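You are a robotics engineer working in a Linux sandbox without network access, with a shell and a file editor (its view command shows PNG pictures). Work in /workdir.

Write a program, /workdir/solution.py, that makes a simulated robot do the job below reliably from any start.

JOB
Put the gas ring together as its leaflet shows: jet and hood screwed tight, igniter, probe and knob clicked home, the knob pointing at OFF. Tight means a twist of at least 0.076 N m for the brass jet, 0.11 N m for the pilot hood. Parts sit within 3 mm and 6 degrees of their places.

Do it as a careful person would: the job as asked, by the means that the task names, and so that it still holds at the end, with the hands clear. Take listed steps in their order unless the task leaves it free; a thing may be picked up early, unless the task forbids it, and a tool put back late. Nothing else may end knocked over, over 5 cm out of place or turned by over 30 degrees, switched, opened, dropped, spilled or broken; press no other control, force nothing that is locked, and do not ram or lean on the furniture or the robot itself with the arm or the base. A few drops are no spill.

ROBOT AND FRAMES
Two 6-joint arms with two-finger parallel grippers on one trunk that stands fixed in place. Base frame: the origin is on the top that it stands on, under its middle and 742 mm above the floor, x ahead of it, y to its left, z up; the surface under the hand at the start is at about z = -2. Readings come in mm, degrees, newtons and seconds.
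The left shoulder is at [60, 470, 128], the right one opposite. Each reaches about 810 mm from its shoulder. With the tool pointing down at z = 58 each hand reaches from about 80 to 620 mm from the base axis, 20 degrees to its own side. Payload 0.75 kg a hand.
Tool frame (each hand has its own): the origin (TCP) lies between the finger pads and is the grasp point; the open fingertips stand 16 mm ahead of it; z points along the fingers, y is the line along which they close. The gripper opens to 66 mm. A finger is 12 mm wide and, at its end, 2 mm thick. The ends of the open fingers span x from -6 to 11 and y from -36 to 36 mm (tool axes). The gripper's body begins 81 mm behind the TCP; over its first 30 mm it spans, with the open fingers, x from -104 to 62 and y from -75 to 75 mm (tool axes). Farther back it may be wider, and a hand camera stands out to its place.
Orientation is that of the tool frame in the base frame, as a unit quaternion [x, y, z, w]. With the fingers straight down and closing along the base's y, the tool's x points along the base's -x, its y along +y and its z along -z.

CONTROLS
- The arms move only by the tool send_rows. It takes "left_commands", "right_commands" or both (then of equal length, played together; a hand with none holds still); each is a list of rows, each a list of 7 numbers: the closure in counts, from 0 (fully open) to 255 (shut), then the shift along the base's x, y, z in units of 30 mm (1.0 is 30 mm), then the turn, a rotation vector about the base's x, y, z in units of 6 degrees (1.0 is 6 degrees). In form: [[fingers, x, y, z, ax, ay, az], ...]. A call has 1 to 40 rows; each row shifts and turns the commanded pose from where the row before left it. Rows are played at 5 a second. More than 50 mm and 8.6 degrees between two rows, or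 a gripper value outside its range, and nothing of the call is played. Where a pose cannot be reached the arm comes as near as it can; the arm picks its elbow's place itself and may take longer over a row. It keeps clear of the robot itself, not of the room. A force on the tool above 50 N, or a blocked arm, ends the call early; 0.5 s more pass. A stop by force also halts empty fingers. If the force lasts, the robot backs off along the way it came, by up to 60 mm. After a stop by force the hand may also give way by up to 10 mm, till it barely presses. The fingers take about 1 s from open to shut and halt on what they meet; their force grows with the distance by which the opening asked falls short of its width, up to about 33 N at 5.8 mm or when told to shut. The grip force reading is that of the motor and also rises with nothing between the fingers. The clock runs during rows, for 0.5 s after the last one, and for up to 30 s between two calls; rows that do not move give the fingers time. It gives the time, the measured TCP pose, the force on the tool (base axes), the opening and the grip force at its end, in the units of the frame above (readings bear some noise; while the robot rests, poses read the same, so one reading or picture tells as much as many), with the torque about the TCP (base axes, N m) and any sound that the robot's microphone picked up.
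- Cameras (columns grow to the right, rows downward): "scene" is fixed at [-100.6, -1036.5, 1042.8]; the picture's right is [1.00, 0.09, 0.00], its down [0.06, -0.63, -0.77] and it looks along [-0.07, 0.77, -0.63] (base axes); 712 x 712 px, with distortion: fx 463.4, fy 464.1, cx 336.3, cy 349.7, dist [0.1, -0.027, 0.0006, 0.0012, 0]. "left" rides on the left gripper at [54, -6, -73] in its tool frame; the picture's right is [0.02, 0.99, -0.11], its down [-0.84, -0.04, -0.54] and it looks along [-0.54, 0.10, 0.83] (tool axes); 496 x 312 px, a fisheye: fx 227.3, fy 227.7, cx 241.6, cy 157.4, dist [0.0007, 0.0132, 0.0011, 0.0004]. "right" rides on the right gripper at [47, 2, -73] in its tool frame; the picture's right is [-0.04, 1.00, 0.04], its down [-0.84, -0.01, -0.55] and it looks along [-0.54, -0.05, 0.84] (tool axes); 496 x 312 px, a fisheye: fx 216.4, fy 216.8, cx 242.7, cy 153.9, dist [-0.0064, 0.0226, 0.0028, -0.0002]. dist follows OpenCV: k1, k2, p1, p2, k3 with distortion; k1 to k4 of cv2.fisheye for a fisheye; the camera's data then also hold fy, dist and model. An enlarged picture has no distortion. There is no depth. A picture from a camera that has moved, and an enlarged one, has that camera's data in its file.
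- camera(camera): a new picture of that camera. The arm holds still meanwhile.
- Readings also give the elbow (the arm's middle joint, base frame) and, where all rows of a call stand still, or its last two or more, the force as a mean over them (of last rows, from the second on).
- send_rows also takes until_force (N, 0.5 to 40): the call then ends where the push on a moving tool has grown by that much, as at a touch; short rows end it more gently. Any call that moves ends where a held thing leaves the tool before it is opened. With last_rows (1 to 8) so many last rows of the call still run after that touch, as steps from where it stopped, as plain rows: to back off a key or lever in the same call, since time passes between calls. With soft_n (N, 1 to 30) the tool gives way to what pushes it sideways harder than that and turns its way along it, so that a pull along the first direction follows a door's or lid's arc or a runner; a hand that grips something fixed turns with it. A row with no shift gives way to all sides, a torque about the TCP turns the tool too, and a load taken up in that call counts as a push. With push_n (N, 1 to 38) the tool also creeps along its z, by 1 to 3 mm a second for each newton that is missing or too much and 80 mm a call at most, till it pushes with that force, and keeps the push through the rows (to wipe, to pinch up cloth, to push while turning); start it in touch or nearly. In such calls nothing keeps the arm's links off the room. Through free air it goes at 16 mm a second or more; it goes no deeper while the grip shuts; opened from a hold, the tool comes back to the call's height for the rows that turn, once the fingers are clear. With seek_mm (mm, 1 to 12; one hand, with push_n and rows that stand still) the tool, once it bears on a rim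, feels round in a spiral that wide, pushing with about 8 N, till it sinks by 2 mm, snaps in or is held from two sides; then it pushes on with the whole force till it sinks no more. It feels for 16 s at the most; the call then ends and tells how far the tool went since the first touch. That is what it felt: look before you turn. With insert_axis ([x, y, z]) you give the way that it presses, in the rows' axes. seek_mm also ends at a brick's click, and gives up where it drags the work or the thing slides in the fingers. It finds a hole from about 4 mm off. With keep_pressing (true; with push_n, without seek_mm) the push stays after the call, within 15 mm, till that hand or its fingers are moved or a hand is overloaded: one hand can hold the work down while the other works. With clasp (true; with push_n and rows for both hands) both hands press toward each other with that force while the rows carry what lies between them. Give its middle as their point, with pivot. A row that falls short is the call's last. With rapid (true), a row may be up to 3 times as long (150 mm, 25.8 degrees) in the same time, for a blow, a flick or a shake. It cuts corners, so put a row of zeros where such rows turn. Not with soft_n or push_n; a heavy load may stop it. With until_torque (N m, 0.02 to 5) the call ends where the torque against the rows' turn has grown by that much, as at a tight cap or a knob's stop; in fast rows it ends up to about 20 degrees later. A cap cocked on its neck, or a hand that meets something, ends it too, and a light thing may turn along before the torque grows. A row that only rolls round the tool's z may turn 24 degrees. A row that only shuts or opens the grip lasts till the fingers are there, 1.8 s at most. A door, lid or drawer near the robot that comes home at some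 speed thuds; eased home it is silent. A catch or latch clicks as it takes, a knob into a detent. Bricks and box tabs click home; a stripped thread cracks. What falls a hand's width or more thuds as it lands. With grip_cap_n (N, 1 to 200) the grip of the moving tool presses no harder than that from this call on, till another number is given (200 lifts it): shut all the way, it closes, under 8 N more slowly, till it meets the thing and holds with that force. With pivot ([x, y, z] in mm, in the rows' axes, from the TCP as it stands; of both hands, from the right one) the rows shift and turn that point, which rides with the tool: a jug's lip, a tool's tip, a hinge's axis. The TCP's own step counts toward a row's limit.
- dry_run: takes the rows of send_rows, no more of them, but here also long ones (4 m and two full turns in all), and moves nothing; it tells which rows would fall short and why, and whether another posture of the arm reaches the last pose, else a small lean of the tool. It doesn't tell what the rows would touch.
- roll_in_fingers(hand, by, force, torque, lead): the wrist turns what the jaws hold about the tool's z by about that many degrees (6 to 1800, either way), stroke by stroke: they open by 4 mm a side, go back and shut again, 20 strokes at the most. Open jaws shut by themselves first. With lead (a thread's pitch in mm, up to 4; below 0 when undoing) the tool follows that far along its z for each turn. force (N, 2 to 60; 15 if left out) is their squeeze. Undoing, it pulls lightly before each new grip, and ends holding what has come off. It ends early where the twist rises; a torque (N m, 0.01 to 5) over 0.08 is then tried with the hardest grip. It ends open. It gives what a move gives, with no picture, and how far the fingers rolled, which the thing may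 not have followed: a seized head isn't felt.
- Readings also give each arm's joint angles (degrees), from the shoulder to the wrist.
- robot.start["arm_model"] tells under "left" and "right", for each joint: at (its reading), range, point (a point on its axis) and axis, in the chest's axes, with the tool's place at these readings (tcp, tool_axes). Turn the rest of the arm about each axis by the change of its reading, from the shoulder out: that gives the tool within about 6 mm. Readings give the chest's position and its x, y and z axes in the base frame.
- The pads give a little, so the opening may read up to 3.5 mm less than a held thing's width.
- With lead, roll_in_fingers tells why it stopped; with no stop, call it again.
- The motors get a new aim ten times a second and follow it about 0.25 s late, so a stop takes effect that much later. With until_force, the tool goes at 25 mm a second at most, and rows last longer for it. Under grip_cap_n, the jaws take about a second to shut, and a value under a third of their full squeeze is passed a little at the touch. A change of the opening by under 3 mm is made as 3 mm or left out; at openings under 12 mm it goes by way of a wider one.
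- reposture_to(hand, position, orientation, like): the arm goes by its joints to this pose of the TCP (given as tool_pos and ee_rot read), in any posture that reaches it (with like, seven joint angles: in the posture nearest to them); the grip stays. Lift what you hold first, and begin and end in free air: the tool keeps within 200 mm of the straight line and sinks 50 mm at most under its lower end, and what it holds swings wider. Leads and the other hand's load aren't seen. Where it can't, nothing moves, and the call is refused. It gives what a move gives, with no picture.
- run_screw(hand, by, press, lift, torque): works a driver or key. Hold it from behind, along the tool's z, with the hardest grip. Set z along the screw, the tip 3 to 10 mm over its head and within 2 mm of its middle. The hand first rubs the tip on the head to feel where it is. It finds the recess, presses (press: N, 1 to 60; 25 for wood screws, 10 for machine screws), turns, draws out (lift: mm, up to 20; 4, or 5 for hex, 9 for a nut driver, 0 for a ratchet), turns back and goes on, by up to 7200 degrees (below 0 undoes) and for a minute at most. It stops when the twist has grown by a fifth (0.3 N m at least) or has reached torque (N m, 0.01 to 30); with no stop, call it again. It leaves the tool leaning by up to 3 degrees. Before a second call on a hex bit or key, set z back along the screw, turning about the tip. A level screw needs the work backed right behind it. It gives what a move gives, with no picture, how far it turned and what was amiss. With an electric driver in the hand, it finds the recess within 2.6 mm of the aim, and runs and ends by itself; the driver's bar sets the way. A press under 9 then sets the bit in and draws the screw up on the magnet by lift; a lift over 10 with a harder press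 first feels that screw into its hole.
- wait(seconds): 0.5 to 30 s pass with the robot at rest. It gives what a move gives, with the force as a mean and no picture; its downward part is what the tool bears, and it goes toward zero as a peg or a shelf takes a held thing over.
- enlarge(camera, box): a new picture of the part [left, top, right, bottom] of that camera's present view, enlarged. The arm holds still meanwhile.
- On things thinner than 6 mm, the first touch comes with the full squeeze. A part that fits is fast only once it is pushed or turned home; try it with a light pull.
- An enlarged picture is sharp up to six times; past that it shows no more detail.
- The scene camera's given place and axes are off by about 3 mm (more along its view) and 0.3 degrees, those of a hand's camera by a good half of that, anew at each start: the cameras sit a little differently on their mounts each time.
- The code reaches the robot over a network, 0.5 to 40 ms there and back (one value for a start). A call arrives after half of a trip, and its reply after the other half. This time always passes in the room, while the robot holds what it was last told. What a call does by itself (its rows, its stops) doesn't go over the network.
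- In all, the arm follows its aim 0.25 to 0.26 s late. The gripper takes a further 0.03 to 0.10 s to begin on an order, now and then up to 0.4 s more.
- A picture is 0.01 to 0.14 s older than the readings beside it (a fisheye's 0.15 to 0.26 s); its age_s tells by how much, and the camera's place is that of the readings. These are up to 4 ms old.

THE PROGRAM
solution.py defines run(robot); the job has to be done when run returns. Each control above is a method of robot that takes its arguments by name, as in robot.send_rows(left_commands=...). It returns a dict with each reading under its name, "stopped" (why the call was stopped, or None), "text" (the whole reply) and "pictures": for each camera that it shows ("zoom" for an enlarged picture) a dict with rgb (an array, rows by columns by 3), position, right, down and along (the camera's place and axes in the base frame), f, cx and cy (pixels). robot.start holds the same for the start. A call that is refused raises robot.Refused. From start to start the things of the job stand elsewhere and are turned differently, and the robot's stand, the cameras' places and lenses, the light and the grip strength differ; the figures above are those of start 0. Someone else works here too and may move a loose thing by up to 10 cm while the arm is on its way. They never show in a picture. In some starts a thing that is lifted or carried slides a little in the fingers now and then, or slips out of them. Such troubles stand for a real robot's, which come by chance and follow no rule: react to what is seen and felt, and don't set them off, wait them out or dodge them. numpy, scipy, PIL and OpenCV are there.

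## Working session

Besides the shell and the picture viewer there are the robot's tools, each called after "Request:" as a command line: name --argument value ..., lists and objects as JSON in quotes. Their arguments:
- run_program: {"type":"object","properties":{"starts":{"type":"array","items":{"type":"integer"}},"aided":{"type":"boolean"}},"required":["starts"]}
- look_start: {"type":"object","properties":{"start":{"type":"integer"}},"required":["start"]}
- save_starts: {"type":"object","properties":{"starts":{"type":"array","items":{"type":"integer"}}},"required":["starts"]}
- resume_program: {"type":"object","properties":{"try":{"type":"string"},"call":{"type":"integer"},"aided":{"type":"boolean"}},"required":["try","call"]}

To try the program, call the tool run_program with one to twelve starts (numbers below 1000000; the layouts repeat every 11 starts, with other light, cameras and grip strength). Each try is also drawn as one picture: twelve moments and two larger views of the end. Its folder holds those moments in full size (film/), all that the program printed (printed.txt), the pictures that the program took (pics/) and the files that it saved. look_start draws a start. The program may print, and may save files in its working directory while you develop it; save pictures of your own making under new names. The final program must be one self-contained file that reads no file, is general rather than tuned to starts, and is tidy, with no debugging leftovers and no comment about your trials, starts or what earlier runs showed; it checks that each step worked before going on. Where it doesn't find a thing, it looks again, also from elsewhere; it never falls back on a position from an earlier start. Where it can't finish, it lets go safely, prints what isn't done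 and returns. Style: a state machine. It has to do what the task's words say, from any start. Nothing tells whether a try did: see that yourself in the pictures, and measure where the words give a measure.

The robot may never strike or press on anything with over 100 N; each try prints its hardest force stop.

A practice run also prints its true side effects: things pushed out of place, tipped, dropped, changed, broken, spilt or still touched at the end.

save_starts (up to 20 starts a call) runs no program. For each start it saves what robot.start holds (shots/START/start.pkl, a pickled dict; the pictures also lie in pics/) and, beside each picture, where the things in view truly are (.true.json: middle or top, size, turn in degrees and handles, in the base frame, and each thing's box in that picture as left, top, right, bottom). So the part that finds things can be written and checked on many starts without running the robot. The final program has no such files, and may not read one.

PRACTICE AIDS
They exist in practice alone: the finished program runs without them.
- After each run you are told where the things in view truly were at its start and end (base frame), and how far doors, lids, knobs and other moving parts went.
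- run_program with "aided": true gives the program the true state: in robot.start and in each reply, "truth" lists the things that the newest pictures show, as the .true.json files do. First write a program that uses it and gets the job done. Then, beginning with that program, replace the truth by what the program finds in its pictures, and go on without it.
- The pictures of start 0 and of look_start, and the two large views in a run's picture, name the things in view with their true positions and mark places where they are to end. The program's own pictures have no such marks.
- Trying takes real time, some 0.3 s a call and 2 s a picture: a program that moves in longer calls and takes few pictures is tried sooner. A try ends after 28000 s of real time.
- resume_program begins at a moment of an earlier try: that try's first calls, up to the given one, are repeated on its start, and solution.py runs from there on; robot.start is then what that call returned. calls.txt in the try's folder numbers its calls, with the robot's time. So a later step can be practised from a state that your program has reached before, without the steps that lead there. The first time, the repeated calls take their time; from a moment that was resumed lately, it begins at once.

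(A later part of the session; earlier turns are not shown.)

View /workdir/pics/m.png

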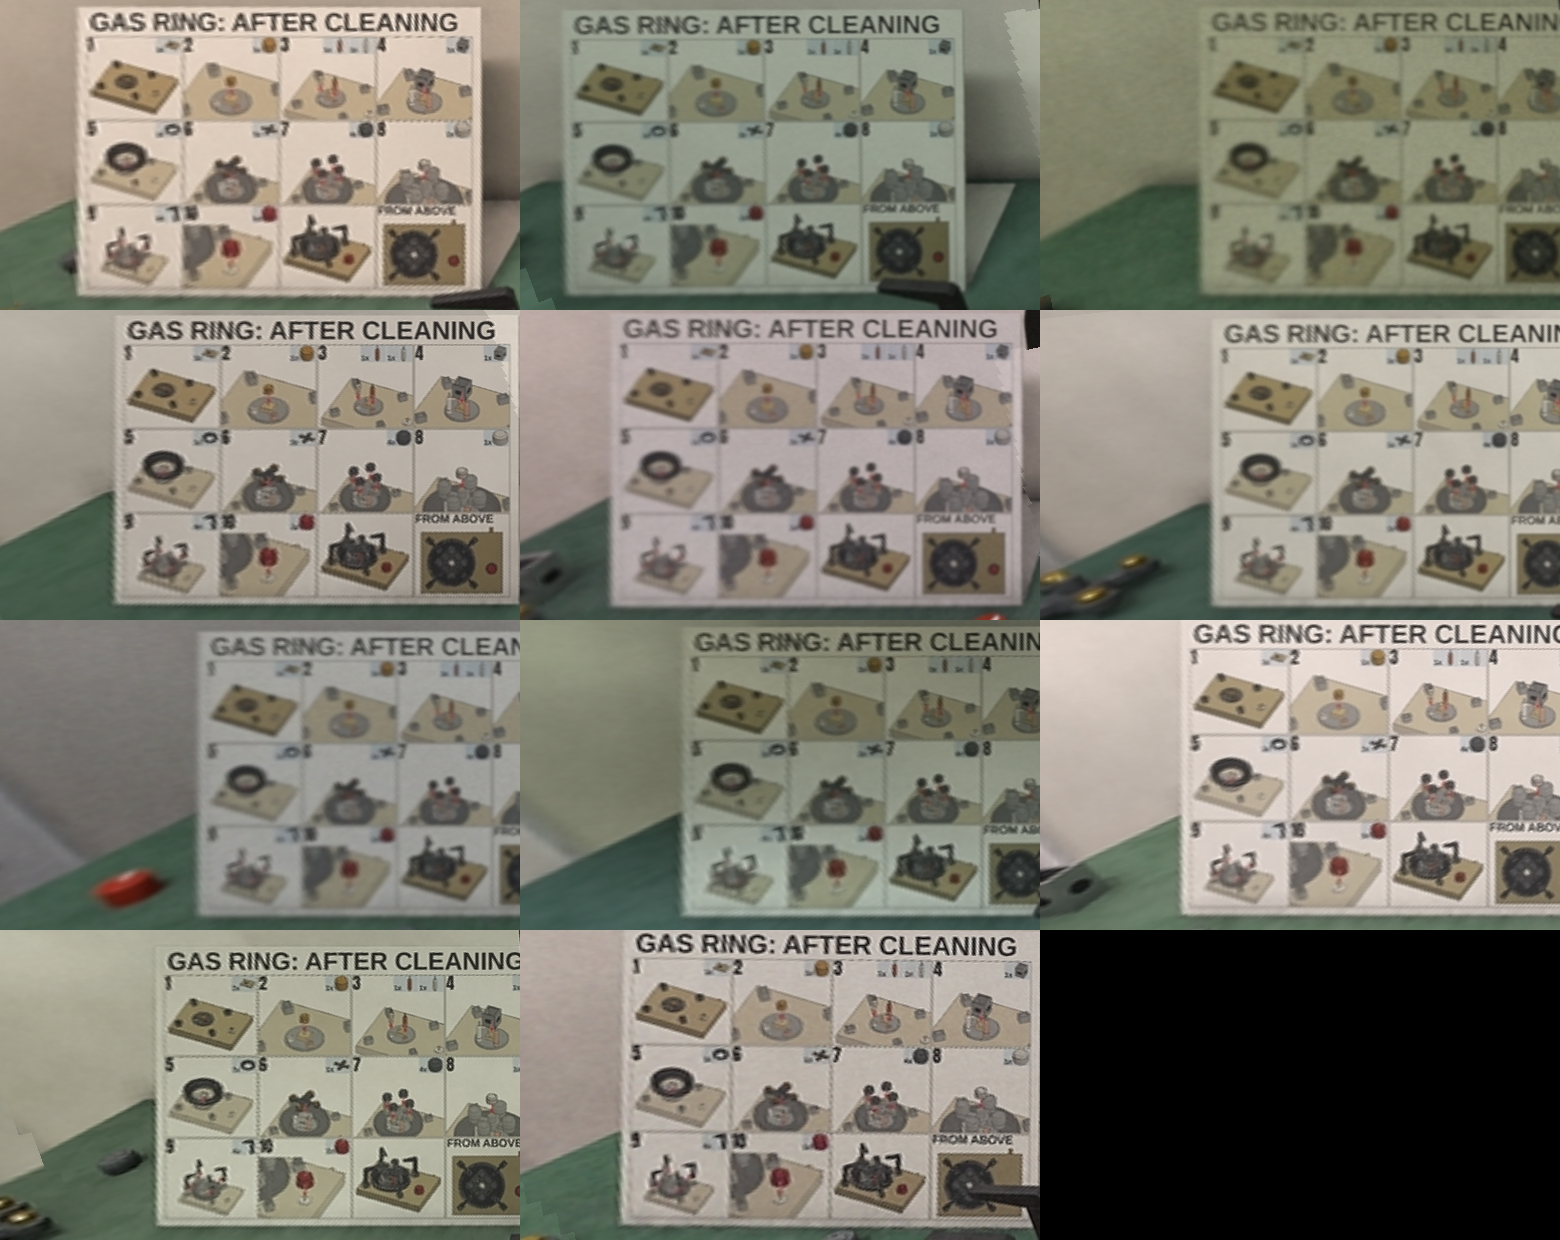

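```bash
cd /workdir && ls -la . src dev tools && wc -l src/*.py
```

```text
.:
total 44
drwxr-xr-x  9 agent agent 4096 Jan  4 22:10 .
drwxr-xr-x 22 root  root  4096 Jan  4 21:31 ..
drwxr-xr-x  3 agent agent 4096 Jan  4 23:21 dev
drwxr-xr-x  2 agent agent 4096 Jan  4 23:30 pics
drwxr-xr-x 38 agent agent 4096 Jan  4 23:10 runs
drwxr-xr-x 22 agent agent 4096 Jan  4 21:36 shots
-rw-r--r--  1 agent agent  416 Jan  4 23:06 solution.py
drwxr-xr-x  3 agent agent 4096 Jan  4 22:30 src
drwxr-xr-x  3 agent agent 4096 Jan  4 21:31 start0
drwxr-xr-x  2 agent agent 4096 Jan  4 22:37 tools

dev:
total 79064
drwxr-xr-x 3 agent agent     4096 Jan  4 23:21 .
drwxr-xr-x 9 agent agent     4096 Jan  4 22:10 ..
drwxr-xr-x 2 agent agent     4096 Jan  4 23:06 __pycache__
-rw-r--r-- 1 agent agent     2627 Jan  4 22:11 arm1.py
-rw-r--r-- 1 agent agent 17143332 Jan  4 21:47 body.pkl
-rw-r--r-- 1 agent agent    95435 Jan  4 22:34 cal14.pkl
-rw-r--r-- 1 agent agent      861 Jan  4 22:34 cal14.py
-rw-r--r-- 1 agent agent     1845 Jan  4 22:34 cal14b.py
-rw-r--r-- 1 agent agent     1952 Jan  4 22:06 cal7.py
-rw-r--r-- 1 agent agent     1768 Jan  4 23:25 det.py
-rw-r--r-- 1 agent agent     1195 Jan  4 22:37 exp1.py
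-rw-r--r-- 1 agent agent      198 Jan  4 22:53 exp2.py
-rw-r--r-- 1 agent agent      818 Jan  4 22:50 exp3.py
-rw-r--r-- 1 agent agent      416 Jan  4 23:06 exp4.py
-rw-r--r-- 1 agent agent     3341 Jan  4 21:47 fitbody.py
-rw-r--r-- 1 agent agent     1365 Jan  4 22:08 fitfinger.py
-rw-r--r-- 1 agent agent     3688 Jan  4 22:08 fitparts.py
-rw-r--r-- 1 agent agent     5891 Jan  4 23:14 hooks.py
-rw-r--r-- 1 agent agent     1424 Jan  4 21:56 id1.py
-rw-r--r-- 1 agent agent     1302 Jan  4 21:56 id2.py
-rw-r--r-- 1 agent agent     1393 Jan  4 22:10 id3.py
-rw-r--r-- 1 agent agent      682 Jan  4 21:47 kin1.py
-rw-r--r-- 1 agent agent     2213 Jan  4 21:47 kin2.py
-rw-r--r-- 1 agent agent     3727 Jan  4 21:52 lib0.py
-rw-r--r-- 1 agent agent    56705 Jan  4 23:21 main.py
-rw-r--r-- 1 agent agent      224 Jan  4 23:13 mktruth.py
-rw-r--r-- 1 agent agent     1627 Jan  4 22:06 ortho.py
-rw-r--r-- 1 agent agent     1368 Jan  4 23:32 t.py
-rw-r--r-- 1 agent agent     1748 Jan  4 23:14 tune.py
-rw-r--r-- 1 agent agent 63533442 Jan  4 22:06 v7.pkl
-rw-r--r-- 1 agent agent     8531 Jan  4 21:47 vis0.py

src:
total 76
drwxr-xr-x 3 agent agent  4096 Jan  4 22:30 .
drwxr-xr-x 9 agent agent  4096 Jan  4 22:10 ..
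drwxr-xr-x 2 agent agent  4096 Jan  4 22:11 __pycache__
-rw-r--r-- 1 agent agent  3719 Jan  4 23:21 a_geom.py
-rw-r--r-- 1 agent agent 13381 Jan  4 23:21 b_models.py
-rw-r--r-- 1 agent agent 10917 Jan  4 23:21 c_vision.py
-rw-r--r-- 1 agent agent  7101 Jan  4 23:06 d_arm.py
-rw-r--r-- 1 agent agent  5801 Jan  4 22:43 e_plan.py
-rw-r--r-- 1 agent agent 15776 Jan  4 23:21 f_job.py

tools:
total 20
drwxr-xr-x 2 agent agent 4096 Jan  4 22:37 .
drwxr-xr-x 9 agent agent 4096 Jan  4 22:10 ..
-rw-r--r-- 1 agent agent  291 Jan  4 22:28 build.py
-rw-r--r-- 1 agent agent  341 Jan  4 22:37 ed.py
-rw-r--r-- 1 agent agent 1061 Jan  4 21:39 mont.py
  116 src/a_geom.py
  320 src/b_models.py
  204 src/c_vision.py
  157 src/d_arm.py
  117 src/e_plan.py
  318 src/f_job.py
 1232 total
```

```bash
cd /workdir && cat src/a_geom.py src/b_models.py
```

```text
"""Assemble the gas ring with two soft arms.

The program is a state machine (class Job).  It rests on four layers:
models of the parts, edge-based vision that fits these models to pictures,
arms that calibrate themselves against the gas ring's body, and a planner
that picks grasps and paths on a height map of the table.
Lengths are in mm, angles in radians unless a name says otherwise.
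"""
import itertools
from collections import namedtuple
from functools import cache, cached_property

import cv2
import numpy as np
from numpy.linalg import inv, norm
from scipy.optimize import least_squares
from scipy.spatial import ConvexHull
from scipy.spatial.transform import Rotation

DEG = np.pi / 180
UP = np.array([0.0, 0.0, 1.0])


class Trouble(Exception):
    """A step did not work out."""


# ---------------------------------------------------------------- geometry

def turn(axis, angle):
    """Poses (4 x 4) turned about axis 0, 1 or 2; angle may be an array."""
    T = np.zeros(np.shape(angle) + (4, 4)) + np.eye(4)
    i, j = (axis + 1) % 3, (axis + 2) % 3
    T[..., i, i] = T[..., j, j] = np.cos(angle)
    T[..., j, i] = np.sin(angle)
    T[..., i, j] = -T[..., j, i]
    return T


def rx(degrees):
    return turn(0, np.multiply(degrees, DEG))


def ry(degrees):
    return turn(1, np.multiply(degrees, DEG))


def rz(degrees):
    return turn(2, np.multiply(degrees, DEG))


def shift(x=0.0, y=0.0, z=0.0):
    T = np.eye(4)
    T[:3, 3] = x, y, z
    return T


def exp(x):
    """The pose for a shift and a rotation vector."""
    T = shift(*x[:3])
    T[:3, :3] = cv2.Rodrigues(np.array(x[3:], float))[0]
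    return T


def log(T):
    return np.r_[T[:3, 3], Rotation.from_matrix(T[:3, :3]).as_rotvec()]


def apply(T, points):
    """Points (n x 3) carried by one pose or by a stack of poses."""
    return np.asarray(points) @ np.swapaxes(T[..., :3, :3], -1, -2) + T[..., None, :3, 3]


def angle_deg(a, b):
    return np.arccos(np.clip(np.sum(a * b, -1), -1, 1)) / DEG


WORLD = np.eye(4)
DOWN = ry(180)

# -------------------------------------------------------------- kinematics

UPPER_ARM = (59.55, 0.0, 300.0)
FOREARM = 300.0
HAND = 199.72
LOWER_LIMITS = np.array([-170, -90, 30, -120, 20, -168]) * DEG
UPPER_LIMITS = np.array([170, 66, 165, 120, 122, 168]) * DEG


def links(shoulder, q):
    """Elbow frame and tool pose for joint angles q (..., 6)."""
    q = np.moveaxis(np.asarray(q), -1, 0)
    elbow = shift(*shoulder) @ turn(2, q[0]) @ turn(1, q[1]) @ shift(*UPPER_ARM) @ turn(1, q[2] - np.pi / 2)
    wrist = elbow @ shift(FOREARM) @ turn(0, q[3]) @ turn(1, q[4]) @ turn(0, q[5])
    return elbow, wrist @ shift(HAND) @ ry(90)


def solve(shoulder, T):
    """Joint angles (elbow up) for tool poses; a pose out of reach gives a straight elbow."""
    w = T[..., :3, 3] - HAND * T[..., :3, 2] - shoulder
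    a, b, d = norm(UPPER_ARM), FOREARM, norm(w, axis=-1)
    kink = np.arctan2(UPPER_ARM[0], UPPER_ARM[2])
    q0 = np.arctan2(w[..., 1], w[..., 0])
    q1 = np.arccos(w[..., 2] / d) - kink - np.arccos(np.clip((a * a + d * d - b * b) / (2 * a * d), -1, 1))
    q2 = kink + np.arccos(np.clip((d * d - a * a - b * b) / (2 * a * b), -1, 1))
    M = turn(1, np.pi / 2 - q1 - q2) @ turn(2, -q0) @ T @ ry(-90)
    return np.stack([q0, q1, q2, np.arctan2(M[..., 1, 0], -M[..., 2, 0]),
                     np.arccos(np.clip(M[..., 0, 0], -1, 1)), np.arctan2(M[..., 0, 1], M[..., 0, 2])], -1)


def jacobian(shoulder, q):
    """Shift and turn of the tool (base axes) for each joint."""
    T = links(shoulder, q)[1]
    D = (links(shoulder, q + 1e-6 * np.eye(6))[1] - T) / 1e-6
    W = D[:, :3, :3] @ T[:3, :3].T
    return np.vstack([D[:, :3, 3].T, W[:, 2, 1], W[:, 0, 2], W[:, 1, 0]])
# ------------------------------------------------------------------ shapes

def circle(radius, z, n, centre=(0, 0)):
    a = np.arange(n) * 2 * np.pi / n
    return np.c_[centre[0] + radius * np.cos(a), centre[1] + radius * np.sin(a), z + 0 * a]


def rectangle(a, b, z):
    return np.array([[a, b, z], [-a, b, z], [-a, -b, z], [a, -b, z]], float)


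def box(xs, ys, zs):
    return np.array(list(itertools.product(xs, ys, zs)), float)


class Shape:
    """A rigid thing: samples of its edges and round outlines, and its convex solids."""

    def __init__(self, *hulls):
        self.edges = np.zeros((0, 6))  # point, direction
        self.limbs = np.zeros((0, 9))  # centre, axis, radius, taper, side
        self.hulls = list(hulls)

    def line(self, a, b, n):
        step = np.subtract(b, a)
        t = (np.arange(n)[:, None] + 0.7) / (n + 0.4)
        self.edges = np.vstack([self.edges, np.c_[a + t * step, 0 * t + step / norm(step)]])

    def loop(self, corners, n):
        for a, b in zip(corners, np.roll(corners, -1, 0)):
            self.line(a, b, n)

    def ring(self, radius, z, n, centre=(0, 0)):
        self.edges = np.vstack([self.edges, np.c_[circle(radius, z, n, centre), np.cross(UP, circle(1, 0, n))]])

    def rod(self, a, b, r0, r1, n):
        step = np.subtract(b, a)
        for t, side in itertools.product((np.arange(n) + 0.5) / max(n, 1), (-1, 1)):
            limb = [*(a + t * step), *(step / norm(step)), r0 + t * (r1 - r0), (r1 - r0) / norm(step), side]
            self.limbs = np.vstack([self.limbs, limb])

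    def lathe(self, profile, n, centre=(0, 0)):
        for radius, z in profile:
            self.ring(radius, z, n, centre)
        for (r0, z0), (r1, z1) in zip(profile, profile[1:]):
            self.rod((*centre, z0), (*centre, z1), r0, r1, int((z1 - z0) / 2.6))
        self.hulls.append(np.vstack([circle(radius, z, 20, centre) for radius, z in profile]))

    def prism(self, low, high, n, m):
        self.loop(low, n)
        self.loop(high, n)
        for a, b in zip(low, high):
            self.line(a, b, m)
        self.hulls.append(np.vstack([low, high]))

    def join(self, other, T):
        """Add another shape, carried (and perhaps scaled) by T."""
        scale = norm(T[:3, 0])
        R = T[:3, :3].T / scale
        e, m = other.edges, other.limbs
        self.edges = np.vstack([self.edges, np.c_[apply(T, e[:, :3]), e[:, 3:] @ R]])
        self.limbs = np.vstack([self.limbs, np.c_[apply(T, m[:, :3]), m[:, 3:6] @ R, m[:, 6] * scale, m[:, 7:]]])
        self.hulls += [apply(T, hull) for hull in other.hulls]
        return self

    def scaled(self, scale):
        return Shape().join(self, np.diag([scale, scale, scale, 1]))

    @cached_property
    def planes(self):
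        return [np.unique(np.round(ConvexHull(hull).equations, 5), axis=0) for hull in self.hulls]

    @cached_property
    def corners(self):
        return np.vstack(self.hulls)

    @cached_property
    def middle(self):
        return (self.corners.min(0) + self.corners.max(0)) / 2

    @cached_property
    def radius(self):
        return norm(self.corners - self.middle, axis=1).max()

    def skin(self, spacing):
        """Points on the surface, about that far apart."""
        points = [self.corners]
        for hull in self.hulls:
            for triangle in hull[ConvexHull(hull).simplices]:
                n = int(2 * np.ptp(triangle, axis=0).max() / spacing) + 1
                points.append(np.array([(i, j, n - i - j) for i in range(n + 1) for j in range(n + 1 - i)]) @ triangle / n)
        points = np.vstack(points)
        return points[np.unique(np.round(points / spacing), axis=0, return_index=True)[1]]

    def outline(self, eye):
        """Points and directions of all edges as seen from the eye, and which of them exist."""
        centre, axis, radius, taper, side = np.split(self.limbs, [3, 6, 7, 8], axis=1)
        height = ((eye - centre) * axis).sum(1, keepdims=True)
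        out = eye - centre - height * axis
        distance = norm(out, axis=1, keepdims=True) + 1e-9
        c = np.clip((radius + taper * height) / distance, -1, 1)
        normal = (c * out + side * np.sqrt(1 - c * c) * np.cross(axis, out)) / distance
        return (np.vstack([self.edges[:, :3], centre + radius * normal]),
                np.vstack([self.edges[:, 3:], axis + taper * normal]),
                np.r_[np.ones(len(self.edges), bool), abs(c[:, 0]) < 0.9])

    def hides(self, eye, points, grow):
        hidden = np.zeros(len(points), bool)
        for planes in self.planes:
            slope = (points - eye) @ planes[:, :3].T + 1e-9
            t = (grow - planes[:, :3] @ eye - planes[:, 3]) / slope
            hidden |= np.where(slope < 0, t, 0).max(1, initial=0) < np.where(slope > 0, t, 1).min(1, initial=1)
        return hidden


# The gas ring at its nominal size.  Each thing's origin is the middle of its
# foot; the body's is on the burner's axis, with x toward the knob.
DECK = 32.0
BUSH = 21.97
SPINDLE = (128.07, -18.71)
PEG = 38.45
SOCKETS = [rz(a) @ shift(100, 0, DECK) for a in (45, 135, 225, 315)]


def body_shape():
    s = Shape()
    s.lathe([(40.25, 0), (40.25, 3.6), (38.37, 5.7)], 48)
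    s.prism(rectangle(11.96, 11.96, 5.7), rectangle(11.96, 11.96, 13.13), 6, 1)
    s.loop(rectangle(10.82, 10.82, 14.78), 6)
    s.hulls.append(np.vstack([rectangle(11.96, 11.96, 13.13), rectangle(10.82, 10.82, 14.78)]))
    s.lathe([(3.58, 14.78), (3.58, 21.5), (2.6, 22.27)], 8)
    for x in (-BUSH, BUSH):
        s.lathe([(6.71, 5.7), (6.71, 14.96)], 20, (x, -BUSH))
        s.ring(4.29, 14.96, 10, (x, -BUSH))
    for socket in shift(z=-DECK) @ SOCKETS:
        s.prism(apply(socket, rectangle(11.65, 8.85, 0)), apply(socket, rectangle(11.65, 8.85, 16.75)), 7, 5)
    s.lathe([(13.03, 0), (13.03, 3.64)], 32, SPINDLE)
    s.lathe([(3.68, 3.64), (3.68, 14.5), (2.58, 15.55)], 8, SPINDLE)
    for x in (-1.43, 1.43):
        s.line((SPINDLE[0] + x, 0.46, 0), (SPINDLE[0] + x, 21.84, 0), 8)
    rim = rectangle(126.15, 93.4, -4.5) + (32.65, 0, 0)
    for a, b in zip(rim, np.roll(rim, -1, 0)):
        s.rod(a, b, 4.5, 4.5, 14)
    s.hulls.append(np.vstack([rim + 4.49 * UP, box((-98, 163.3), (-97.9, 97.9), (-4.5, -DECK))]))
    return Shape().join(s, shift(z=DECK))


def turned_shape(*profile):
    s = Shape()
    s.lathe(profile, 32)
    return s


def knob_shape():
    s = turned_shape((17.7, 0), (16.28, 19.6))
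    for y in (-1.45, 1.45):
        s.line((4, y, 21.85), (15.8, y, 21.85), 10)
    return s


def pin_shape():
    s = Shape()
    s.lathe([(3.0, 0), (3.0, 6.43)], 12)
    s.lathe([(5.8, 6.43), (5.8, 38.1), (3.8, 42.2)], 20)
    s.lathe([(1.88, 42.2), (1.14, 53.5)], 8)
    return s


def collar_shape():
    s = Shape()
    s.prism(rectangle(16.82, 16.82, 0), rectangle(16.82, 16.82, 37.2), 10, 8)
    s.loop(rectangle(13.67, 13.67, 37.2), 8)
    return s


def dish_shape():
    s = Shape()
    for radius, z, n in ((77.43, 22.4, 90), (74.58, 22.4, 90), (43.89, 9.53, 60), (40.96, 9.53, 60)):
        s.ring(radius, z, n)
    wall = box((74.8, 77.4), (0,), (1, 22.3))
    floor = np.array([(41.5, 0, 0), (41.5, 0, 6), (75, 0, 10), (75, 0, 1)])
    for section, a in itertools.product((wall, floor), range(0, 360, 20)):
        s.hulls.append(np.vstack(apply(rz([a, a + 20]), section)))
    return s


def cross_shape():
    s = Shape(box((-12, 12), (-12, 12), (0, 5.8)))
    for T in rz([0, 90, 180, 270]):
        s.lathe([(12.6, 8.9), (12.6, 16.74)], 20, PEG * T[:2, 0])
        s.lathe([(7.37, 16.74), (7.37, 23.67), (6.09, 25.26)], 16, PEG * T[:2, 0])
        s.hulls.append(apply(T, box((16, 28), (-6, 6), (6, 16.3))))
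        for y, z in itertools.product((-6, 6), (6, 16.3)):
            s.line(*apply(T, [(16.5, y, z), (27, y, z)]), 3)
    s.lathe([(17.6, 5.8), (17.6, 15.0), (15.2, 17.2)], 32)
    s.lathe([(8.3, 17.2), (8.3, 36.3)], 16)
    s.lathe([(2.7, 36.3), (2.7, 41.6), (1.77, 42.6)], 8)
    return s


def head_shape():
    s = turned_shape((14.15, 0), (14.15, 14.7), (12.23, 17.8))
    for centre in circle(8.1, 0, 12)[:, :2]:
        s.ring(0.88, 18.05, 6, centre)
    return s


def support_shape():
    s = Shape(box((-7.45, 7.45), (-4.54, 4.54), (0, 72.7)))
    for corner in rectangle(7.45, 4.54, 0):
        s.line(corner + 2 * UP, corner + 72.7 * UP, 18)
    side = np.array([(7.45, 0, 72.7), (7.45, 0, 83.5), (3.95, 0, 87), (-48.7, 0, 87), (-48.7, 0, 81.1), (-7.45, 0, 72.7)])
    faces = [side + (0, y, 0) for y in (-4.54, 4.54)]
    for k, n in enumerate((3, 1, 12, 2, 10)):
        for face in faces:
            s.line(face[k], face[k + 1], n)
        s.line(faces[0][k], faces[1][k], 3 if k else 0)
    s.hulls.append(np.vstack(faces))
    return s


FINGER = np.vstack([box((-6, 11), (0, 2.5), (16,)), box((-11, 15), (0, 10), (0,)),
                    box((-27, 30), (0, 29), (-45,)), box((-20, 20), (0, 32), (-69,))])
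PALM = Shape(box((-18, 20), (-78, 78), (-69, -95)), box((-118, -35), (-26, 26), (-92, -137)),
             box((-36, 30), (-30, 30), (-95, -230)), box((20, 70), (-22, 22), (-60, -100)))


def finger_shape(opening):
    return Shape(*[(FINGER + (0, opening / 2, 0)) * (1, side, 1) for side in (-1, 1)])


@cache
def hand_skin(opening):
    return np.vstack([finger_shape(opening).skin(5), PALM.skin(11)])


# ---------------------------------------------------------- kinds of parts

PAD = np.array([0.0, 0.0, 10.0])  # where the fingertips hold a part (tool frame)
TILTS = range(-50, 51, 10)


def pinch(point, heading, tilt):
    """The tool's pose on a part; a tilt above 0 lifts the camera's side."""
    return shift(*point) @ rz(heading) @ ry(tilt) @ DOWN @ shift(*-PAD)


def tip_drop(tilt):
    """How high the pads must be for the fingertips to clear the surface."""
    return 2 + np.max(apply(ry(tilt), FINGER[:4] - PAD)[:, 2])


def round_grasps(width, height, least=0.0, headings=(0,)):
    """Grasps across a low round part, from above and from below: (pose, width, cost)."""
    grasps = []
    for heading, tilt in itertools.product(headings, TILTS):
        z = max(least, tip_drop(tilt))
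        grasps.append((pinch((0, 0, z), heading, tilt), width, 0))
        grasps.append((pinch((0, 0, height - z), heading, tilt + 180), width, 1))
    return grasps


def pin_grasps():
    return [(pinch((0, 0, z), 0, tilt), 11.6, cost) for tilt in TILTS for z, cost in ((21, 0), (30, 0.5))]


def support_grasps():
    grasps = []
    for heading, tilt in itertools.product((0, 180), TILTS):
        grasps.append((pinch((-1, 0, 70), heading, tilt), 9.1, 0))
        if abs(tilt) > 35:
            grasps.append((pinch((0, 0, 50), heading + 90, tilt), 14.9, 3))
    return grasps


# Ranges of log(red / green) and log(blue / green), less those of the table.
GREY = (0.09, 0.0), (0.38, 0.3)
COLOURS = {"jet": ((0.1, -2), (0.75, -0.2)), "probe": ((0.5, -2), (2, -0.12)), "knob": ((0.65, -0.6), (3, 0.6)),
           "collar": ((0.02, -0.05), (0.38, 0.3)), "cross": ((0.09, -2), (0.6, 0.3))}


class Kind:
    """A sort of part.

    folds: its symmetry about z.  opening: of the jaws on the way to it.
    depth: how far it slides on after the first touch.  hover: the height over
    its seat from which it is let down.  rests: the ways it can lie on a table.
    """

    def __init__(self, name, scale, shape, folds, grasps, opening, depth, hover, rests):
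        self.name, self.shape, self.opening = name, shape.scaled(scale), opening
        self.depth, self.hover = depth * scale, hover * scale
        self.turns = rz(np.arange(folds) * 360 / folds)
        self.grasps, self.widths, self.costs = (np.array(column, float) for column in zip(*grasps))
        self.grasps[:, :3, 3] += (scale - 1) * apply(self.grasps, [PAD])[:, 0]
        self.widths *= scale
        self.rests = [shift(z=-apply(R, self.shape.corners)[:, 2].min()) @ R for R in rx(rests)]
        self.skin = self.shape.skin(6)
        self.colour = np.array(COLOURS.get(name, GREY))
        core = np.vstack([0.4 * hull.mean(0) + 0.6 * hull for hull in self.shape.hulls if np.ptp(hull[:, 0]) > 8 * scale])
        self.core = core[np.linspace(0, len(core) - 1, 14).astype(int)]
        self.headings = rz(np.arange(0, 360 / folds, 360 if folds > 4 else 10))


def make_kinds(scale):
    any_way = (0, 90, 180)
    rows = [
        ("jet", turned_shape((8.8, 0), (8.8, 12.7), (6.14, 15.1)), 24, round_grasps(17.6, 15.1), 36, 7.5, 22, any_way),
        ("igniter", pin_shape(), 24, pin_grasps(), 32, 6.4, 22, (0, 90)),
        ("probe", pin_shape(), 24, pin_grasps(), 32, 6.4, 22, (0, 90)),
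        ("collar", collar_shape(), 4, round_grasps(33.6, 37.2, 30), 52, 9.1, 66, any_way),
        ("dish", dish_shape(), 24, [(pinch((0, y, 19.5), 0, t), 2.9, 0) for y in (-76, 76) for t in (-10, 0, 10)],
         18, 5.7, 76, (0,)),
        ("cross", cross_shape(), 4, [(pinch((0, 0, 26 + abs(t) / 12), 45, t), 16.6, 0) for t in TILTS], 32, 5.8, 33, (0,)),
        ("head", head_shape(), 24, round_grasps(28.2, 17.8, 9), 44, 8.5, 23, any_way),
        ("hood", turned_shape((11.05, 0), (11.05, 11.15), (8.42, 13.8)), 24, round_grasps(22.1, 13.8), 38, 6.3, 21, any_way),
        ("support", support_shape(), 1, support_grasps(), 28, 16.7, 31, (0, 90, -90)),
        ("knob", knob_shape(), 1, round_grasps(34.5, 21, 11, range(0, 360, 15)), 52, 11.9, 26, any_way),
    ]
    return {name: Kind(name, scale, *row) for name, *row in rows}
```

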